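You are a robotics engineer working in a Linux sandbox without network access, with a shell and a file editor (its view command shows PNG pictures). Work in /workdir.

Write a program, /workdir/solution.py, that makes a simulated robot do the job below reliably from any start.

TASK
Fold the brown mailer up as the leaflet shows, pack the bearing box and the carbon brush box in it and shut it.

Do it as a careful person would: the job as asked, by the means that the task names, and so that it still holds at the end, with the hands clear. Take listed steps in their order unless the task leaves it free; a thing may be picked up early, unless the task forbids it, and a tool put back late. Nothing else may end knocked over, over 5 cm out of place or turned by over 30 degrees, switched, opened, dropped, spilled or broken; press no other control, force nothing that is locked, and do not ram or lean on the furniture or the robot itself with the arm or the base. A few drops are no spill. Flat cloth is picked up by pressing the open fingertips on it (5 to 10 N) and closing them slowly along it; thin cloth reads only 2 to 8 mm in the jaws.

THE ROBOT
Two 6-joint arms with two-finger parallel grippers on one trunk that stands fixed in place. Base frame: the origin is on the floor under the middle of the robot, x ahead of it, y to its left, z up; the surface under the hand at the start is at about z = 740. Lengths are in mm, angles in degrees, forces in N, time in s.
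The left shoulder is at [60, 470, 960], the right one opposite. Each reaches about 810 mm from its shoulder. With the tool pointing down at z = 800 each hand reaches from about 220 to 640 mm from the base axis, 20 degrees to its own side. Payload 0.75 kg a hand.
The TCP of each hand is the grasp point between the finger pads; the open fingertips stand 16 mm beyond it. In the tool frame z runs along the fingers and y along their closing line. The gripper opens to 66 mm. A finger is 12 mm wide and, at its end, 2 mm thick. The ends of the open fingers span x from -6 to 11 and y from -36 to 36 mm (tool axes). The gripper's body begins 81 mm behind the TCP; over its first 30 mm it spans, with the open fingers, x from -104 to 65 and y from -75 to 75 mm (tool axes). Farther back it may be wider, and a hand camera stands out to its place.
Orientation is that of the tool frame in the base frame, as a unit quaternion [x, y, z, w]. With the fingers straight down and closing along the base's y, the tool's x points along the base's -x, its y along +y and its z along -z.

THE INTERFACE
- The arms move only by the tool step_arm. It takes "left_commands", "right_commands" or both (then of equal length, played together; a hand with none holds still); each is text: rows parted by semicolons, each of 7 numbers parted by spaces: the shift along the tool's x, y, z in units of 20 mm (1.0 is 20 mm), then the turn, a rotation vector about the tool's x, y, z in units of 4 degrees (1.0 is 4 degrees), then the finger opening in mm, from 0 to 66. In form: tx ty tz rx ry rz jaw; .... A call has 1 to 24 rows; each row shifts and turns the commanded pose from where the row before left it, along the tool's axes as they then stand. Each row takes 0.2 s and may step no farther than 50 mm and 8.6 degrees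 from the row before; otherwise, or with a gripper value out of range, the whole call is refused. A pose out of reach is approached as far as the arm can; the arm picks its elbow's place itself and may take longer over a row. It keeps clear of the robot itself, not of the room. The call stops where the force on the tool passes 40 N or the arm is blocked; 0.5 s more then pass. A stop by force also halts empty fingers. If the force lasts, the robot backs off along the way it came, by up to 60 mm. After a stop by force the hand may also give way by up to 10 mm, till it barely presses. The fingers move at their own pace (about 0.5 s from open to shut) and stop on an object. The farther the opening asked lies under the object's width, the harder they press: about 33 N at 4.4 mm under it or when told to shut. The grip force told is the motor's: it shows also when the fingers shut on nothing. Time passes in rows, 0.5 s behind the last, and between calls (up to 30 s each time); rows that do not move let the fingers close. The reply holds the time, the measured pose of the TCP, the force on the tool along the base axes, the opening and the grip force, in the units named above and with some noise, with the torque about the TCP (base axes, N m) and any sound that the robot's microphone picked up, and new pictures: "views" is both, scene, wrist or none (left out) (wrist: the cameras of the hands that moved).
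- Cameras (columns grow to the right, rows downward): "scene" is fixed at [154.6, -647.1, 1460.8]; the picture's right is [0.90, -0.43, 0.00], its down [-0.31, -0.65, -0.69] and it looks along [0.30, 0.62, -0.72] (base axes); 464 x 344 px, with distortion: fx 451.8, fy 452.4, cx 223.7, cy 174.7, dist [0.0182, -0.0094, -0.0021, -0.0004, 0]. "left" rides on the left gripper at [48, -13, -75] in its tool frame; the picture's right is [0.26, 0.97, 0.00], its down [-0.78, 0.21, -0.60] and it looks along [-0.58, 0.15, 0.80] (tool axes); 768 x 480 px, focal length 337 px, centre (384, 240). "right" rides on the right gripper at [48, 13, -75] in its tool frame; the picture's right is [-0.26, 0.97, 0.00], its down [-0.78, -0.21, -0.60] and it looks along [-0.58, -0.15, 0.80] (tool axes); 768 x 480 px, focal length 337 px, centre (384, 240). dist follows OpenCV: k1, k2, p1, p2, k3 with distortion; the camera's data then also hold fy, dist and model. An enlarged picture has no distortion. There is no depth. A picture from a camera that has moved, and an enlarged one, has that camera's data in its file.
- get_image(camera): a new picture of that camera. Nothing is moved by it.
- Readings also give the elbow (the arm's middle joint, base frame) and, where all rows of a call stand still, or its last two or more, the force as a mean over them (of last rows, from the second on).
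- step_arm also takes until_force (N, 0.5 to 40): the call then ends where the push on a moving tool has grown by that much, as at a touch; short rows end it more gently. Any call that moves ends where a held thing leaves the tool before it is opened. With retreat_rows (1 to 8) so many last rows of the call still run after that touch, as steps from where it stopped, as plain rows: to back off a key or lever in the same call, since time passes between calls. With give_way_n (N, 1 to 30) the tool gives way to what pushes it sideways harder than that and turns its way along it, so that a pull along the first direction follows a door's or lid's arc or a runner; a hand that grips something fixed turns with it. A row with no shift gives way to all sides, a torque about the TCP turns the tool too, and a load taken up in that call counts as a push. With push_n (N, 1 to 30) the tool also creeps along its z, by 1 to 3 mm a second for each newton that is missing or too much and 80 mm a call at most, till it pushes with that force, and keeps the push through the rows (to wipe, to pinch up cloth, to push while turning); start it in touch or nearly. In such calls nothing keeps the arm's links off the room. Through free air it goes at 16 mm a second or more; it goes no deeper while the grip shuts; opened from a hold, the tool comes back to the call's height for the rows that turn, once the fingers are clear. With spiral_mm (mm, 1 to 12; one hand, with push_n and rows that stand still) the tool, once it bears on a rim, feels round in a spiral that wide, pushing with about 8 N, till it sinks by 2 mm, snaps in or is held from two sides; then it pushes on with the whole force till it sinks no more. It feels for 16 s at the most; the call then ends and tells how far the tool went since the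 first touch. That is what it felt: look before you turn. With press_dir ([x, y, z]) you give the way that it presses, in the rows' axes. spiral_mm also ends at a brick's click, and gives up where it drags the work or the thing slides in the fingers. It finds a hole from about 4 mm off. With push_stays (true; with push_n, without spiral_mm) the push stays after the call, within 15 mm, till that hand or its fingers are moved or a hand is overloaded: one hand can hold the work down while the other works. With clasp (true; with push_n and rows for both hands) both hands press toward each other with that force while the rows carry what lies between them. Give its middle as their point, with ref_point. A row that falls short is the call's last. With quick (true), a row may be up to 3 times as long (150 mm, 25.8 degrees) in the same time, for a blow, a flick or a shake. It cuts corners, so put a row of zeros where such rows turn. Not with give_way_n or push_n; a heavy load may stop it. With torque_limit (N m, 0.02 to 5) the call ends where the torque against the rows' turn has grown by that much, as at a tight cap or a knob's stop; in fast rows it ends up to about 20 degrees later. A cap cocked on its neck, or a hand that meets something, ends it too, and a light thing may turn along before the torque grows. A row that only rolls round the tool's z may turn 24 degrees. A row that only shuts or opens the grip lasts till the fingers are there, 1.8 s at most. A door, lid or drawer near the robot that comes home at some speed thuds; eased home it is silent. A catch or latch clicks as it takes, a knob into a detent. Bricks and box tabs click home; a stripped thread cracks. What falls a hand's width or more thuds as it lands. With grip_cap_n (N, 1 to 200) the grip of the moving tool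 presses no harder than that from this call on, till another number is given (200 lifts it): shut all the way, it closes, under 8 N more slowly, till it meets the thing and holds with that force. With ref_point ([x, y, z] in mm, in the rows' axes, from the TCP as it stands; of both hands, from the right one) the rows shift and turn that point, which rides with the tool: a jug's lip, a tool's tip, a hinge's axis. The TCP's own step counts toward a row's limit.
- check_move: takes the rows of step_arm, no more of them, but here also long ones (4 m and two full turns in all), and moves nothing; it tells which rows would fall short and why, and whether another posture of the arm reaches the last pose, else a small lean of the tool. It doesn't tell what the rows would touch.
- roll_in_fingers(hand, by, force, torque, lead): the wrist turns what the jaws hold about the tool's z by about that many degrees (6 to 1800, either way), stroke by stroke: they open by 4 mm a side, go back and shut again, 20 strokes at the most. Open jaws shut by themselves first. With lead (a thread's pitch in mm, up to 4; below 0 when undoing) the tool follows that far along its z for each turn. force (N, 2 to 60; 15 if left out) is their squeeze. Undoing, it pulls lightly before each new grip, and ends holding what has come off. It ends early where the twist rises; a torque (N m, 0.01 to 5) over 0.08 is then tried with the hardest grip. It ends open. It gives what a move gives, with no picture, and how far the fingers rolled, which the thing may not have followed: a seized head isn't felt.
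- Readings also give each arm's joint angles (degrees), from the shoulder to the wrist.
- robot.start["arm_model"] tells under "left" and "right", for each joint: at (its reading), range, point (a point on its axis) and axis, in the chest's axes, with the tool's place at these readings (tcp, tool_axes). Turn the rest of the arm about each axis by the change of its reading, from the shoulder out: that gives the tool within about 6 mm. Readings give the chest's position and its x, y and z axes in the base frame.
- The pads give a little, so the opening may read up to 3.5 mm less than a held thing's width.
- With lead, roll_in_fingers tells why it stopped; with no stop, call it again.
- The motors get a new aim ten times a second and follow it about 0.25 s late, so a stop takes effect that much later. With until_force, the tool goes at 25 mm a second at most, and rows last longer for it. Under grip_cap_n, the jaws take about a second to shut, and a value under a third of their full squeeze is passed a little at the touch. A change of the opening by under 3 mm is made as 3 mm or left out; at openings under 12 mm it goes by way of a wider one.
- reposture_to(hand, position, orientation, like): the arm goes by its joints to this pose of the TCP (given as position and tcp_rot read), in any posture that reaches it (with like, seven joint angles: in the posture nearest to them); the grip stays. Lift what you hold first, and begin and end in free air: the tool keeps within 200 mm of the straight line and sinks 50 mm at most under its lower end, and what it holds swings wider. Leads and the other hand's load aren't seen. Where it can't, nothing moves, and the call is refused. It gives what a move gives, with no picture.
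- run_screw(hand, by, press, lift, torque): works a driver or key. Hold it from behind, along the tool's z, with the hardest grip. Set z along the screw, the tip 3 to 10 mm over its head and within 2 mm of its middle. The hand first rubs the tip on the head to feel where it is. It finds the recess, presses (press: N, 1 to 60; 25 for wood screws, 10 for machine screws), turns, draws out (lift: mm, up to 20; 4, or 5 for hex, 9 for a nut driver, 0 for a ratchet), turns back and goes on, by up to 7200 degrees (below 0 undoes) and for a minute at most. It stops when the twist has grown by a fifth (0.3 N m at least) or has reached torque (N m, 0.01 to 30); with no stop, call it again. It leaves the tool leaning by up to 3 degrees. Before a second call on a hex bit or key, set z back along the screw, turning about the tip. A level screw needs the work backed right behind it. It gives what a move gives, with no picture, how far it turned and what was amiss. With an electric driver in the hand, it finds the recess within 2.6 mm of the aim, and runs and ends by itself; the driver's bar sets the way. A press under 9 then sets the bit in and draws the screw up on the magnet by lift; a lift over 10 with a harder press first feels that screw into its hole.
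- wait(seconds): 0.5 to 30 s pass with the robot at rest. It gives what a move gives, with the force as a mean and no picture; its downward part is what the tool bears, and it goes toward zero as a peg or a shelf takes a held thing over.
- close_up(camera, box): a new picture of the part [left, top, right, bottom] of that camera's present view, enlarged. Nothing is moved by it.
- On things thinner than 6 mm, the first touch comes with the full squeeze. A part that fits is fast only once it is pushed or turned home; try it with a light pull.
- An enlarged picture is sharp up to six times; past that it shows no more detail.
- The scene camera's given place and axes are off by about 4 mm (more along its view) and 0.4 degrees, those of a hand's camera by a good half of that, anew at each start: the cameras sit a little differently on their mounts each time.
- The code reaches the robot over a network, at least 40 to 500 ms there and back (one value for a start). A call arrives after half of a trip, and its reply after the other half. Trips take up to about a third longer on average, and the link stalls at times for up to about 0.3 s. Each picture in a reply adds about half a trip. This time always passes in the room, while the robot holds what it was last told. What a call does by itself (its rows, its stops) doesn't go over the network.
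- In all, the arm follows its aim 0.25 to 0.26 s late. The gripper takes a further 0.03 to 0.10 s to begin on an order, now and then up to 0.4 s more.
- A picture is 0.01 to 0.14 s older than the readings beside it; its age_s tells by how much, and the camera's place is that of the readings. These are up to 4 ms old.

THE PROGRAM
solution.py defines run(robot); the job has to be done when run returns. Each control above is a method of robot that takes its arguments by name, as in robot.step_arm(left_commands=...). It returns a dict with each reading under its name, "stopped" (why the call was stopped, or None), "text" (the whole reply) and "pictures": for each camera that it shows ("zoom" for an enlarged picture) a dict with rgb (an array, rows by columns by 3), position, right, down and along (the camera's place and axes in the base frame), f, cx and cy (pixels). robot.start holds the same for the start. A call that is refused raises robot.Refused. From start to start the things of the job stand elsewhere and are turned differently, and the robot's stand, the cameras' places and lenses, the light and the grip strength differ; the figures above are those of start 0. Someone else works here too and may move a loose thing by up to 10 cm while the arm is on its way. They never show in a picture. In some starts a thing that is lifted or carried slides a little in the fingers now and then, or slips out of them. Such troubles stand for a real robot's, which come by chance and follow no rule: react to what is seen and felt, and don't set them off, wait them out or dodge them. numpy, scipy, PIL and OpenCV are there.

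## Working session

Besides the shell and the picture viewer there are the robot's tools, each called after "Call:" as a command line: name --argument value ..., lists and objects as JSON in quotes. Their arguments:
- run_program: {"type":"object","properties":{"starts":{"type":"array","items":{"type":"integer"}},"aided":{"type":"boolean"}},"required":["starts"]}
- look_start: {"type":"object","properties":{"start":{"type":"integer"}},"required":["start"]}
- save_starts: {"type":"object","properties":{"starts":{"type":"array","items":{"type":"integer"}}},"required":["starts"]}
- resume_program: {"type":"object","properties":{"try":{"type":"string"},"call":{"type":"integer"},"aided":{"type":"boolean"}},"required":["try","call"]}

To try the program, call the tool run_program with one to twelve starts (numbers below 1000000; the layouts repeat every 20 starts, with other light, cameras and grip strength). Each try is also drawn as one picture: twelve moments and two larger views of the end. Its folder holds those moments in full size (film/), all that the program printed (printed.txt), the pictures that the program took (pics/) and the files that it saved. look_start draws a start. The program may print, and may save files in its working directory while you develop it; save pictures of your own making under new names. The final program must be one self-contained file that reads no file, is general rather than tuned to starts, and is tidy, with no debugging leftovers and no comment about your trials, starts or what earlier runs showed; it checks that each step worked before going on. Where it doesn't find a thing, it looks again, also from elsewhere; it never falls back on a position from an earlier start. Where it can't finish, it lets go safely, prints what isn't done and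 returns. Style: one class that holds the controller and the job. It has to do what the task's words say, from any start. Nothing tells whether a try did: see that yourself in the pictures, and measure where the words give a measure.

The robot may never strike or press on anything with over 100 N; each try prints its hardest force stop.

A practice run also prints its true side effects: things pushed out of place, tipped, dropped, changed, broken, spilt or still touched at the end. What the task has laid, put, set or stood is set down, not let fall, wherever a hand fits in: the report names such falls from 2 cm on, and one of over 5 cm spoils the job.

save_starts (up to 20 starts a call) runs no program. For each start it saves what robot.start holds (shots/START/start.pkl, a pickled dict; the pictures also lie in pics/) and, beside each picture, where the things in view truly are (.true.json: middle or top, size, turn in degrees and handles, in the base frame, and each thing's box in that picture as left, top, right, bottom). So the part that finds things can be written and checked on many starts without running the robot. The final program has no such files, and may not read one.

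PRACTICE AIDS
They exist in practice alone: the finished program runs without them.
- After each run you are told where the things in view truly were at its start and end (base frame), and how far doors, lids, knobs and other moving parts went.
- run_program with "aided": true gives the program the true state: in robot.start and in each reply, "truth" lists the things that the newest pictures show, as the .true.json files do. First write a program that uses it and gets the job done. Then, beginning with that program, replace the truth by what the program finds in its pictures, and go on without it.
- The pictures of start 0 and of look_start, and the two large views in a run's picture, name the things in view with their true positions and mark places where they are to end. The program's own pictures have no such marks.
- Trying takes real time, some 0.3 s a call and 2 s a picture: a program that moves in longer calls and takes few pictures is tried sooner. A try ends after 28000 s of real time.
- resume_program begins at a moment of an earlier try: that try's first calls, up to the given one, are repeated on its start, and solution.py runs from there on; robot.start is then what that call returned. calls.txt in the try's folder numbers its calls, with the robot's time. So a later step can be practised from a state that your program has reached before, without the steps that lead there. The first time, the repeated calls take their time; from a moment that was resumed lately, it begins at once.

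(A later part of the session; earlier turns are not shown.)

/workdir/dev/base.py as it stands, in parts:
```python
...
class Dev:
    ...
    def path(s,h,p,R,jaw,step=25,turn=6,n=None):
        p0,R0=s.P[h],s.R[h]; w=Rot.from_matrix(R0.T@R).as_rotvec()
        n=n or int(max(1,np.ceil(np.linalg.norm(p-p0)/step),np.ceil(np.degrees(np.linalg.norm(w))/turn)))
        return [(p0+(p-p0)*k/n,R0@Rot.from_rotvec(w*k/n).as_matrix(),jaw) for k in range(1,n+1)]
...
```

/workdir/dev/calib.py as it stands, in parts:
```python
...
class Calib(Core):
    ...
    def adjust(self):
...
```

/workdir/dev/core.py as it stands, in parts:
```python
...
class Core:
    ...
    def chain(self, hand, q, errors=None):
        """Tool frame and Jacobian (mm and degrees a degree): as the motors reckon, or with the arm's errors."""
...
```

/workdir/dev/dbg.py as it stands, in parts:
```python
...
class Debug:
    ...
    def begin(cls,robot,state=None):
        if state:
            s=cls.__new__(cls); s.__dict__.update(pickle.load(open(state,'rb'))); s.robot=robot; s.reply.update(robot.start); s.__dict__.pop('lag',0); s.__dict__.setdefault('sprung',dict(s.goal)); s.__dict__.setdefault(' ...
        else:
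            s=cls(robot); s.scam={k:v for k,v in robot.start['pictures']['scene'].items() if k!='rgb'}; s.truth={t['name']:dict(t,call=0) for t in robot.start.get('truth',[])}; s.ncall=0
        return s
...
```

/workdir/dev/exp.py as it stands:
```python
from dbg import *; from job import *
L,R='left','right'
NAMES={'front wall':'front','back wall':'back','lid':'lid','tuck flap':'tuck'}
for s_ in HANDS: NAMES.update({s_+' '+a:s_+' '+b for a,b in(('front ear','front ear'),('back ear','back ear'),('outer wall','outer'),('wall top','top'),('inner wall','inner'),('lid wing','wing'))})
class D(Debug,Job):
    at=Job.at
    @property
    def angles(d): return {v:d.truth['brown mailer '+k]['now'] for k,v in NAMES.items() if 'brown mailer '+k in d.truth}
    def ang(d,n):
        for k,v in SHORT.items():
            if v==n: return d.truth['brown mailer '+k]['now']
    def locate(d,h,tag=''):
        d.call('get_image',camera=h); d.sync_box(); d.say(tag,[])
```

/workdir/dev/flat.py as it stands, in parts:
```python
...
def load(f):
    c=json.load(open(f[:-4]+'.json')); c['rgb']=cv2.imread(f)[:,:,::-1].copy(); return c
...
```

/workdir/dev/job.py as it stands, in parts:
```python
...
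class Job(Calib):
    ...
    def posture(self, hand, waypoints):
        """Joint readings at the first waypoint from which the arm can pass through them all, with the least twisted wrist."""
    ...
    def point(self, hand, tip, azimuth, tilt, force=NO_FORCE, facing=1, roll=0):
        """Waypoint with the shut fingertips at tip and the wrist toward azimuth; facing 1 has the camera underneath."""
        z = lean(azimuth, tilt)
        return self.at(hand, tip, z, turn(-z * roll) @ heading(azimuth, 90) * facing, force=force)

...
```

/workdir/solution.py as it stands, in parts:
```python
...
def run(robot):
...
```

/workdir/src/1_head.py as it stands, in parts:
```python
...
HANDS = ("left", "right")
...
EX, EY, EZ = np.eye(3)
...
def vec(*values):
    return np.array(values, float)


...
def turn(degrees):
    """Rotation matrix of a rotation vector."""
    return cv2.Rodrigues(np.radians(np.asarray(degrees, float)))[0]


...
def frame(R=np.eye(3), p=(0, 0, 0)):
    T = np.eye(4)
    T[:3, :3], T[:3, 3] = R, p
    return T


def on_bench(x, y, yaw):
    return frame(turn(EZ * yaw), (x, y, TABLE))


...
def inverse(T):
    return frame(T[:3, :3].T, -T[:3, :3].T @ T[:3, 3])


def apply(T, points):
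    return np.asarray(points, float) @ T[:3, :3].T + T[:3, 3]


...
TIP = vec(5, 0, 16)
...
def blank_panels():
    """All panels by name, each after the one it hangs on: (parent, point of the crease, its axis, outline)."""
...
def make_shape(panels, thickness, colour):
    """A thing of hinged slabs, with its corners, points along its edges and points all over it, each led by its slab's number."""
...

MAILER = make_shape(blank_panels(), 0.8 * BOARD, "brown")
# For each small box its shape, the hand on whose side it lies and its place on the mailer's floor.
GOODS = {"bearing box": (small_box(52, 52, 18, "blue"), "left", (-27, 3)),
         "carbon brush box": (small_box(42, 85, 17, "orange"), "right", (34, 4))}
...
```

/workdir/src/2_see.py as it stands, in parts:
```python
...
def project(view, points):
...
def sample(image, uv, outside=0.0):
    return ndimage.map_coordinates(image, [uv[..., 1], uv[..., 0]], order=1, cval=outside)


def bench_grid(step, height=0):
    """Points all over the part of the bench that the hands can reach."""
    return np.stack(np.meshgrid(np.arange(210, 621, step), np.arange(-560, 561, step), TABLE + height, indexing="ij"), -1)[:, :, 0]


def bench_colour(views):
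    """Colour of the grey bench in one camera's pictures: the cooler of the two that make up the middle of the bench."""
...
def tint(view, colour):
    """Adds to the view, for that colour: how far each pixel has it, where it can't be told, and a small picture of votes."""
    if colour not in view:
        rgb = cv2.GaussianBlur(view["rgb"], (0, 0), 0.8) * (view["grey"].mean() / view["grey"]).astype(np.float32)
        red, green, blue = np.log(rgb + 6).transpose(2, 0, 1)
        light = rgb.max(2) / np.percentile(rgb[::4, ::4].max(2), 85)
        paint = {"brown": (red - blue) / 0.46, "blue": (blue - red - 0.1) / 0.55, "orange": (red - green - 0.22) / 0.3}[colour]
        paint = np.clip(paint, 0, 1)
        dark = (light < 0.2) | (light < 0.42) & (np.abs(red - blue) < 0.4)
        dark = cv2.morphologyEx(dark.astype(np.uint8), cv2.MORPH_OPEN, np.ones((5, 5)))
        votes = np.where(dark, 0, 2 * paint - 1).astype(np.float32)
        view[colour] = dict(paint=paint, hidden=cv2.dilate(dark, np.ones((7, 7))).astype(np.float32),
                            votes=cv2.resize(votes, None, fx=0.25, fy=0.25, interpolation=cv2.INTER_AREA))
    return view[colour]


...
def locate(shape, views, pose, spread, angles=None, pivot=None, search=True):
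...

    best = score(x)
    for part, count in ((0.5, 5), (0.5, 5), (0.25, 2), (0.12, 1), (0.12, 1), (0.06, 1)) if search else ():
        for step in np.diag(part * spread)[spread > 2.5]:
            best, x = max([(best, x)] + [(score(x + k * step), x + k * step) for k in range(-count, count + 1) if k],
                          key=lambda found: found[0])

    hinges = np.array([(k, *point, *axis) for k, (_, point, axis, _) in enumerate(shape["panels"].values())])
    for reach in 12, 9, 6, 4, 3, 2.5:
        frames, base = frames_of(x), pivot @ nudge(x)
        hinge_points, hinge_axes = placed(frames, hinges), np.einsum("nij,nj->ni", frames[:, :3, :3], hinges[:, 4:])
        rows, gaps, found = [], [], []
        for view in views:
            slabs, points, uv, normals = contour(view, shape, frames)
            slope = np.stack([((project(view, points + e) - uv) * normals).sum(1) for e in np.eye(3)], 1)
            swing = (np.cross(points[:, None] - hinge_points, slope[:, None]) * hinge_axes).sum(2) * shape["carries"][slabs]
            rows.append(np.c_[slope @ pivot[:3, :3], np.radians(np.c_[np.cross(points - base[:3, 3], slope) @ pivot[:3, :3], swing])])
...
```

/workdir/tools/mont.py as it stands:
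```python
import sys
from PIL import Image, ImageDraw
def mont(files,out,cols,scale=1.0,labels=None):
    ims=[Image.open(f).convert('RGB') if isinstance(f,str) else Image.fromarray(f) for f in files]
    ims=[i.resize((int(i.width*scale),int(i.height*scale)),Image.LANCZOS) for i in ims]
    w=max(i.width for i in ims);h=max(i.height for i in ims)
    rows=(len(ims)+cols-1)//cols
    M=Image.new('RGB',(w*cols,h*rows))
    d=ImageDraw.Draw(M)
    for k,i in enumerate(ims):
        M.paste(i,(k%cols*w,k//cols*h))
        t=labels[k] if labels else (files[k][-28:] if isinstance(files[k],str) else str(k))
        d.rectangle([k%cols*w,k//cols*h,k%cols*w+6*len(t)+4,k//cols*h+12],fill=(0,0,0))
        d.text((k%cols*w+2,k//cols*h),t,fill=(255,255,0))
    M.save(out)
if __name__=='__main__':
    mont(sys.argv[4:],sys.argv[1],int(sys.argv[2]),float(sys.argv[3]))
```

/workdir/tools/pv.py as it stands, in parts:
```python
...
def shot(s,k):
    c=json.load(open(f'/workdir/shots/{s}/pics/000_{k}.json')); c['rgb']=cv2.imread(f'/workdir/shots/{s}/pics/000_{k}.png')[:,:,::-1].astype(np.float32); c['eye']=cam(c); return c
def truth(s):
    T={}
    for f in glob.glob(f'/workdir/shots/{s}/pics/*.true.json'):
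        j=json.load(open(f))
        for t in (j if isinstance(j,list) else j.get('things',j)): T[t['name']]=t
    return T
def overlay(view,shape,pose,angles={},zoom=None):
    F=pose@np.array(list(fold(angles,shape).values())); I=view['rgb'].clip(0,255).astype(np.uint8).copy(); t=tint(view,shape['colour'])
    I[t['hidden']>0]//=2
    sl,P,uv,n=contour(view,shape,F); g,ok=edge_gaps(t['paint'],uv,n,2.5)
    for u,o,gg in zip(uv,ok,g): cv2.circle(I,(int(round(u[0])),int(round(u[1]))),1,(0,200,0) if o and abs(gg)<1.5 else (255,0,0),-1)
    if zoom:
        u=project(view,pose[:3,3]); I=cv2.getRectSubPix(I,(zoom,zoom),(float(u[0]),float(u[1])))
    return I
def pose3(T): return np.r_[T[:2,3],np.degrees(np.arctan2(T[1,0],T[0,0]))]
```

View /workdir/view/m.png

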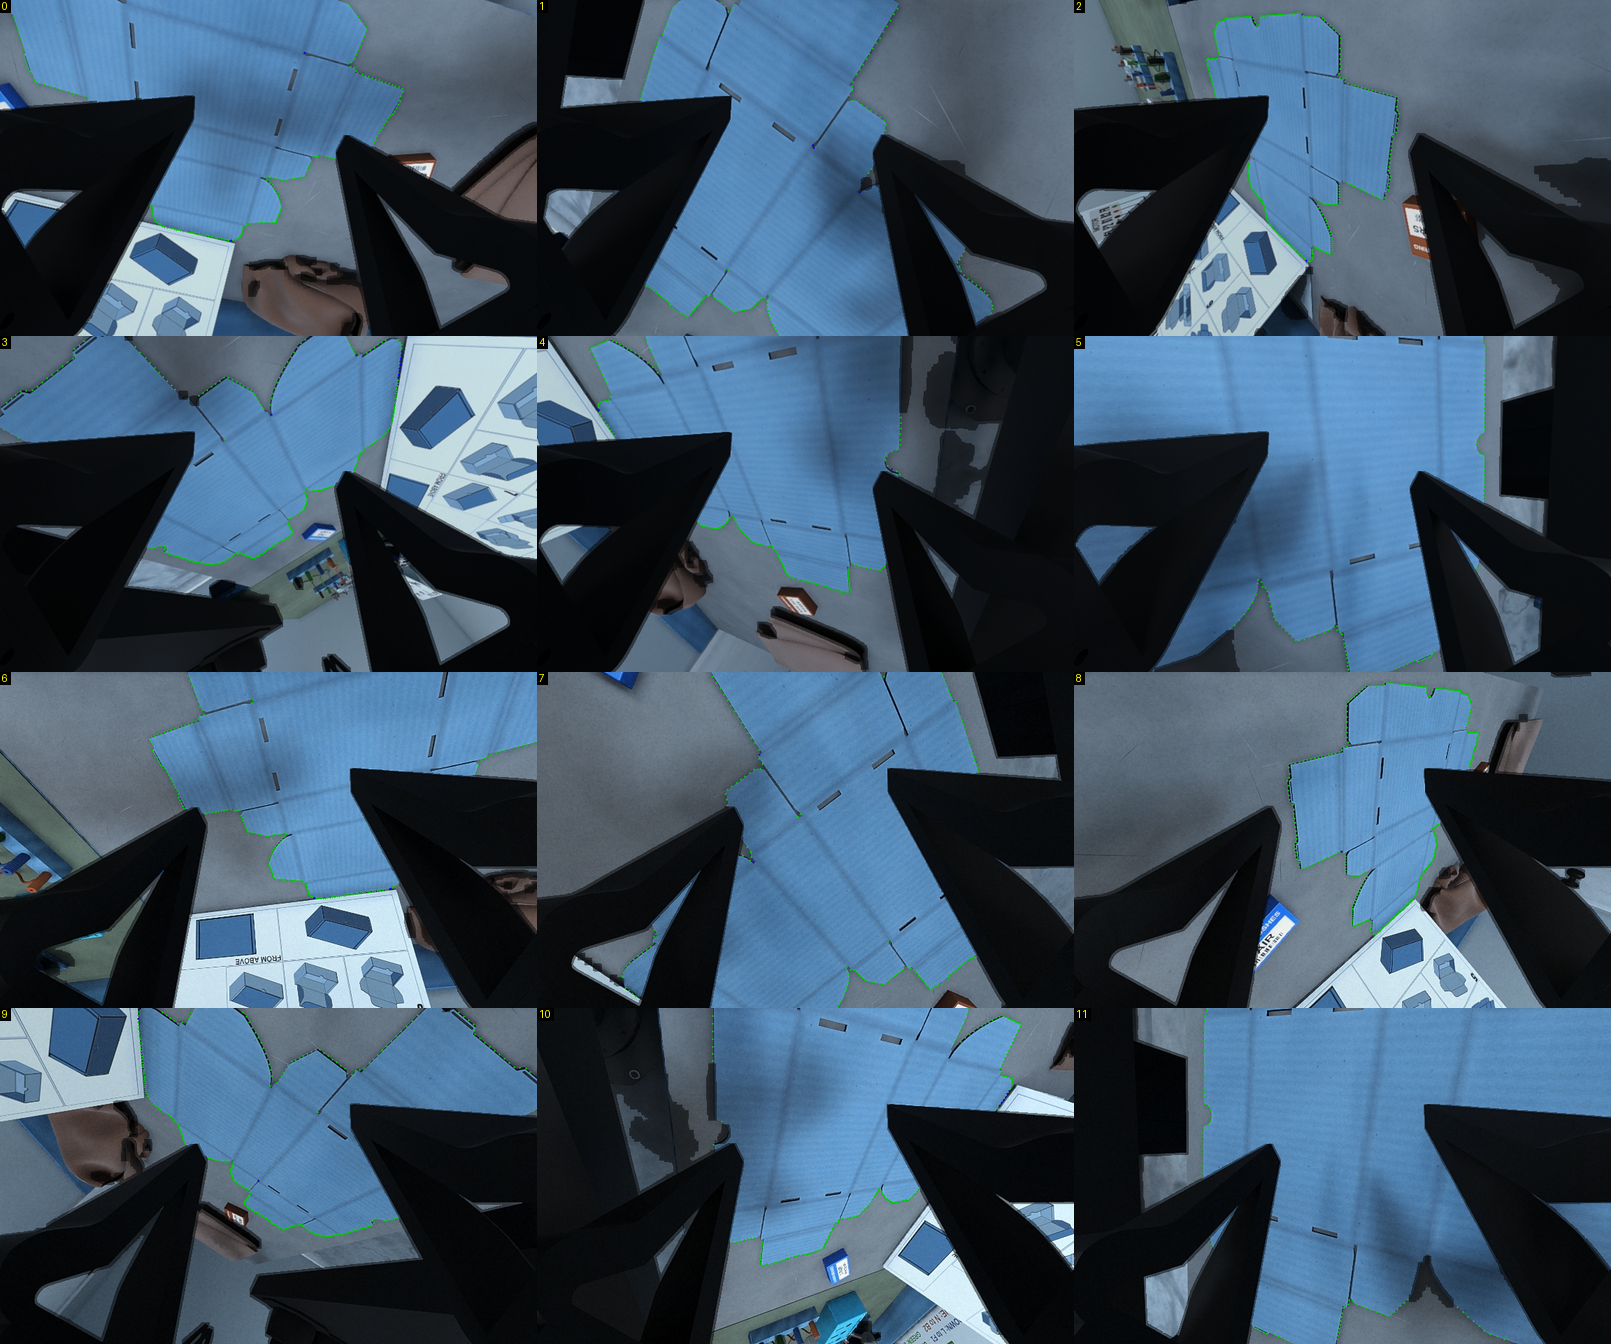

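```bash
cd /workdir && cat > /tmp/a.py <<'EOF'
exec(open('/workdir/tools/pv.py').read())
sys.path.insert(0,'/workdir/dev')
import exp, core
def trial(zc,th,grow):
  global MAILER
  P=blank_panels()
  for p in P.values(): p[3][:,2]=zc
  MAILER=make_shape(P,th,'brown'); out=[]
  eg=globals().setdefault('eg0',edge_gaps)
  def e2(*a):
      g,o=eg(*a); return g-grow,o
  globals()['edge_gaps']=e2
  for run in('038_start17','006_start15'):
    st=pickle.load(open(f'/workdir/runs/{run}/state_cal.pkl','rb'))
    class Rb: start={}
    d=exp.D.begin(Rb,f'/workdir/runs/{run}/state_cal.pkl')
    fs=[f for f in sorted(glob.glob(f'/workdir/runs/{run}/my/*t.png'))][:len(st['sights'])]
    s=int(run.split('start')[1]); grey={h:bench_colour([shot(s,h)]) for h in HANDS}; new=[]; old=dict(d.errors); ob=d.box.copy()
    for f,(h,q,C,W) in zip(fs,st['sights']):
        v=pickle.load(open(f[:-3]+'pkl','rb'))[0]; v['rgb']=cv2.imread(f)[:,:,::-1].astype(np.float32); v['eye']=C; v['grey']=grey[h]
        pose,_,share,info=locate(MAILER,[v],np.eye(4),[12,12,12,4,4,4],pivot=v['eye'],search=False)
        cov=np.linalg.inv(info)*.5**2+np.diag([.25]*3+[.06]*3)**2
        new.append((h,q,inverse(pose)@v['eye'],np.linalg.cholesky(np.linalg.inv(cov)).T))
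    d.sights=new; d.adjust(); h='right'; q=d.posture(h,[d.point(h,vec(200,0,0),0,15)])
    out.append('%.2f %s'%((d.chi[:72]**2).mean(),apply(inverse(d.box)@d.chain(h,q,d.errors[h])[0],TIP)-apply(inverse(ob)@d.chain(h,q,old[h])[0],TIP)))
  print(zc,th,grow,out)
for zc,th in((1.5,3),(1.9,2.4),(2.3,1.6),(2.7,.8),(2.0,1.6)):
    for grow in(-.2,0,.2): trial(zc,th,grow)
EOF
python /tmp/a.py
```

```text
1.5 3 -0.2 ['0.73 [ 0.3 -0.  -0.8]', '0.88 [ 0.7 -0.1 -0.4]']
1.5 3 0 ['0.58 [ 0.4 -0.1 -0.9]', '0.68 [ 0.7 -0.2 -0.6]']
1.5 3 0.2 ['0.51 [ 0.5 -0.2 -1.1]', '0.62 [ 0.7 -0.3 -0.8]']
1.9 2.4 -0.2 ['0.90 [ 0.2  0.1 -0.2]', '1.00 [0.7 0.  0.3]']
1.9 2.4 0 ['0.68 [ 0.3 -0.  -0.3]', '0.77 [ 0.7 -0.   0.1]']
1.9 2.4 0.2 ['0.55 [ 0.4 -0.1 -0.5]', '0.63 [ 0.6 -0.1 -0.2]']
2.3 1.6 -0.2 ['1.14 [0.1 0.2 0.3]', '1.16 [0.7 0.2 1. ]']
2.3 1.6 0 ['0.90 [0.2 0.1 0.3]', '0.96 [0.6 0.1 0.8]']
2.3 1.6 0.2 ['0.80 [0.2 0.  0.2]', '0.80 [0.6 0.  0.6]']
2.7 0.8 -0.2 ['1.44 [-0.1  0.3  0.8]', '1.38 [0.5 0.3 1.6]']
2.7 0.8 0 ['1.16 [-0.1  0.3  0.8]', '1.08 [0.5 0.2 1.4]']
2.7 0.8 0.2 ['0.93 [0.  0.1 0.7]', '0.92 [0.5 0.2 1.3]']
2.0 1.6 -0.2 ['1.15 [0.1 0.2 0. ]', '1.16 [0.7 0.2 0.7]']
2.0 1.6 0 ['0.90 [ 0.2  0.1 -0. ]', '0.97 [0.6 0.1 0.6]']
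2.0 1.6 0.2 ['0.80 [ 0.2  0.  -0.1]', '0.80 [0.6 0.  0.3]']
```

```bash
cd /workdir && sed -i 's/make_shape(blank_panels(), 0.8 \* BOARD, "brown")/make_shape(blank_panels(), BOARD, "brown")/' src/1_head.py && sed -i 's|"brown": (red - blue) / 0.46|"brown": (red - blue - 0.06) / 0.42|' src/2_see.py && cat > /tmp/a.py <<'EOF'
exec(open('/workdir/tools/pv.py').read())
ims=[]
for name,h,col in(('bearing box','left','blue'),('carbon brush box','right','orange')):
  for s in range(20):
    v=shot(s,h); v['grey']=bench_colour([v]); j=json.load(open(f'/workdir/shots/{s}/pics/000_{h}.true.json')); t=[t for t in (j if isinstance(j,list) else j['things']) if t['name']==name]
    if not t: continue
    b=[t[0][k] for k in t[0] if 'box' in k][0]; c=((b[0]+b[2])/2,(b[1]+b[3])/2); p=tint(v,col)
    I=cv2.getRectSubPix(v['rgb'].astype(np.uint8),(120,120),c); Pm=cv2.getRectSubPix((p['paint']*255).astype(np.uint8),(120,120),c)
    ims.append(np.vstack([I,np.dstack([Pm]*3)]))
mont(ims,'/workdir/view/m.png',10,1.4)
EOF
python /tmp/a.py
```

```text
(no output)
```

View /workdir/view/m.png

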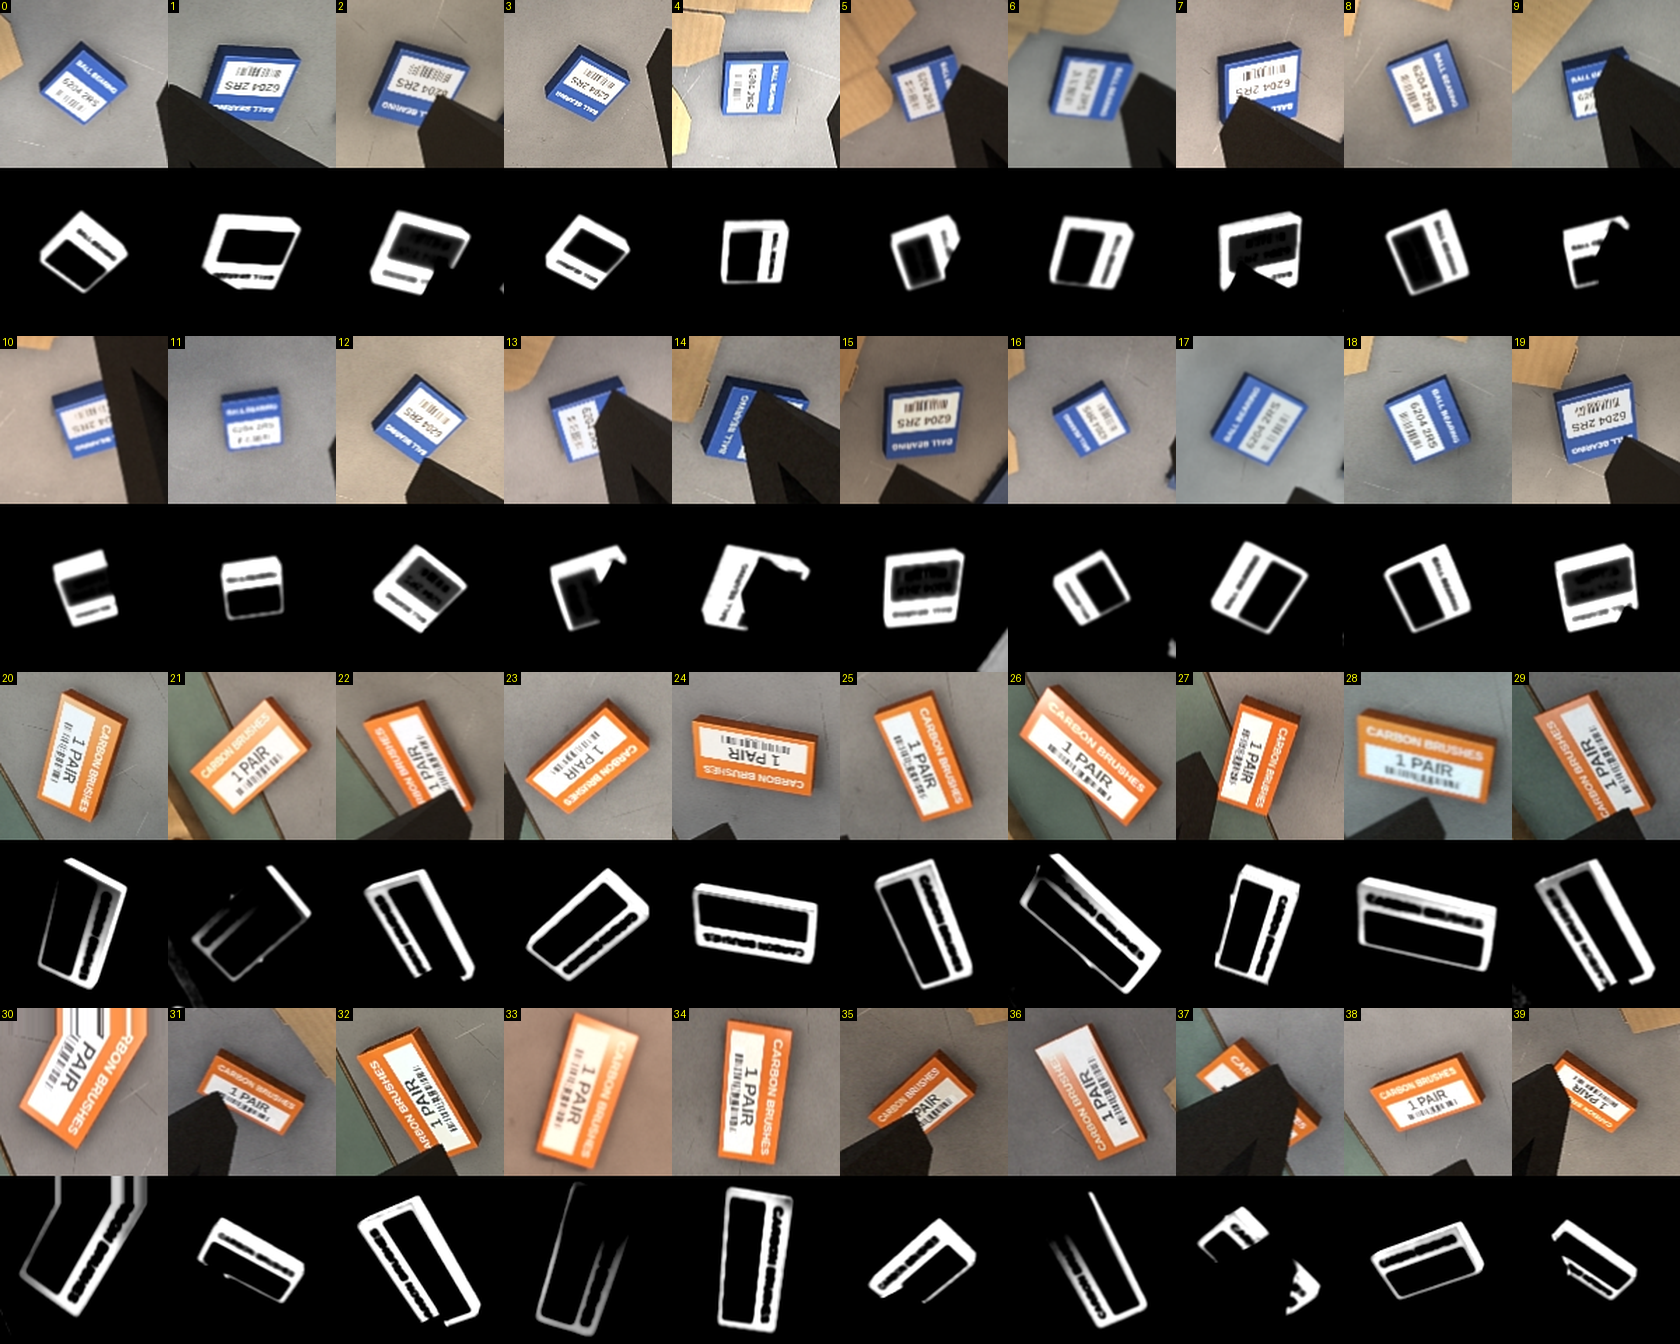

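```bash
cd /workdir && python - <<'EOF'
s=open('src/2_see.py').read()
s=s.replace('''        paint = {"brown": (red - blue - 0.06) / 0.42, "blue": (blue - red - 0.1) / 0.55, "orange": (red - green - 0.22) / 0.3}[colour]
        paint = np.clip(paint, 0, 1)
''','''        if colour == "orange":
            small = cv2.resize(np.clip(255 * (red - green), 0, 255).astype(np.uint8), None, fx=0.25, fy=0.25)
            paint = (red - green - cv2.resize(cv2.medianBlur(small, 61), red.shape[::-1]) / 255 - 0.05) / 0.28
        else:
            paint = (red - blue - 0.06) / 0.42 if colour == "brown" else (blue - red - 0.1) / 0.55
        paint = np.clip(paint, 0, 1).astype(np.float32)
''')
s=s.replace("for reach in 12, 9, 6, 4, 3, 2.5:","for reach in (12, 9, 6, 4, 3, 2.5) if search else (5, 4, 3, 2.5):")
s+='''def spot(shape, view, height):
    """Finds a small box that lies at that height over the bench by its coloured rim; gives its pose, or None."""
    width, length, top = shape["size"]
    grid = bench_grid(2, height + top)
    paint = sample(tint(view, shape["colour"])["paint"], project(view, grid))
    patch = np.stack(np.mgrid[-70:71:2, -70:71:2], -1)
    found = []
    for yaw in range(0, 90 if width == length else 180, 10):
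        out = (np.abs(patch @ turn(EZ * yaw)[:2, :2]) - (width / 2, length / 2)).max(2)
        zones = (np.abs(out + 1.5) < 1.6, 1), (np.abs(out - 15) < 4, -1), (out < -12, -0.4)
        match = cv2.filter2D(paint, -1, sum(weight * zone / zone.sum() for zone, weight in zones))
        found.append((match.max(), *grid.reshape(-1, 3)[match.argmax(), :2], yaw))
    match, *place = max(found)
    pose, _, share, _ = locate(shape, [view], frame(p=EZ * height) @ on_bench(*place), [4, 4, 0, 0, 0, 6], search=False)
    return pose if match > 0.3 and share > 0.6 else None


'''
open('src/2_see.py','w').write(s)
EOF
cat > /tmp/a.py <<'EOF'
exec(open('/workdir/tools/pv.py').read().replace("read())\nfrom","read().replace('return pose if match','print(\"%.2f %.2f\"%(match,share),end=\" \"); return pose if match'))\nfrom"))
ims=[]
for name,(shape,h,_) in GOODS.items():
  for s in range(20):
    v=shot(s,h); v['grey']=bench_colour([v]); t=truth(s)[name]; t0=time.time(); p=spot(shape,v,0)
    print(s,None if p is None else (pose3(p)-[*t['centre'][:2],t['yaw']]).round(),end=' | ')
    if p is not None: ims.append(overlay(v,shape,p,zoom=130))
  print(time.time()-t0)
for f,hh in(('063_start17/my/0531_right',0),('063_start17/my/0566_left',0),('063_start17/my/0589_right',0),('060_start17/my/0517_right',0),('060_start17/my/0497_left',0)):
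    c,st=pickle.load(open(f'/workdir/runs/{f}.pkl','rb')); h=f.split('_')[-1]
    sys.path.insert(0,'/workdir/dev'); import exp
    d=exp.D.__new__(exp.D); d.__dict__.update(st); v=dict(c,rgb=cv2.imread(f'/workdir/runs/{f}.png')[:,:,::-1].astype(np.float32),eye=d.eye(h),grey=bench_colour([shot(17,h)]))
    for name,(shape,h,_) in GOODS.items():
        p=spot(shape,v,3); print(f,name,None if p is None else pose3(inverse(d.box)@p))
        if p is not None: ims.append(cv2.resize(overlay(v,shape,p,zoom=260),(130,130)))
mont(ims,'/workdir/view/m.png',10,1.3)
EOF
python /tmp/a.py
```

```text
0.63 0.96 0 [-6.  0. -1.] | 0.67 1.00 1 [-3. 32. 87.] | 0.64 1.00 2 [12.  9. 87.] | 0.78 0.88 3 [-10.   1. 176.] | 0.68 0.96 4 [-18.  -2.   4.] | 0.50 0.94 5 [10.  5. -5.] | 0.72 0.82 6 [-15.   7.   2.] | 0.63 0.78 7 [  5. -17.  92.] | 0.63 1.00 8 [ 4.  4. -2.] | 0.40 1.00 9 [  4.  11. -90.] | 0.47 1.00 10 [ 5. 17. 95.] | 0.48 1.00 11 [  5.  -8. -94.] | 0.72 0.96 12 [ -8.   5. 180.] | 0.50 1.00 13 [ 7.  9. -1.] | 0.54 1.00 14 [ 16.   2. 179.] | 0.77 1.00 15 [ 7. 24. 91.] | 0.70 1.00 16 [  1.   1. 181.] | 0.68 1.00 17 [ 13.  21. -90.] | 0.68 0.98 18 [-0.  7. -2.] | 0.75 1.00 19 [16. 11. 89.] | 0.1002037525177002
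0.70 0.84 0 [-5. -8. 87.] | 0.67 0.81 1 [ -5.  -2. -91.] | 0.76 0.46 2 None | 0.87 0.95 3 [-9. -4. 89.] | 0.90 1.00 4 [ -8.  -5. 265.] | 0.80 1.00 5 [ -8. -10.  89.] | 0.75 0.98 6 [-38.   2.  89.] | 0.76 0.76 7 [-6. 11. 89.] | 0.85 1.00 8 [ 0.  0. 88.] | 0.85 0.87 9 [ 34.  -2. 273.] | 0.50 0.72 10 [-1. -8. 92.] | 0.78 0.80 11 [  3. -14.  91.] | 0.80 1.00 12 [-16.   2. 267.] | 0.68 0.48 13 None | 0.85 0.50 14 None | 0.61 1.00 15 [-14.  10. -91.] | 0.63 0.50 16 None | 0.52 0.73 17 [11. -9. 87.] | 0.78 1.00 18 [ -8.  -5. -89.] | 0.76 0.98 19 [-28.   4. 269.] | 0.15652918815612793
0.59 0.63 063_start17/my/0531_right bearing box [-24.5  27.6  89.1]
0.62 1.00 063_start17/my/0531_right carbon brush box [ 36.7  25.6 178.3]
0.34 0.79 063_start17/my/0566_left bearing box [-29.8  -4.1  90.4]
0.43 0.93 063_start17/my/0566_left carbon brush box [  36.4    3.2 -179.4]
0.45 0.59 063_start17/my/0589_right bearing box None
0.40 0.74 063_start17/my/0589_right carbon brush box [  37.5    2.5 -178.9]
0.49 0.62 060_start17/my/0517_right bearing box [-27.5   1.   90. ]
0.31 0.42 060_start17/my/0517_right carbon brush box None
0.20 0.77 060_start17/my/0497_left bearing box None
0.30 0.44 060_start17/my/0497_left carbon brush box None
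```

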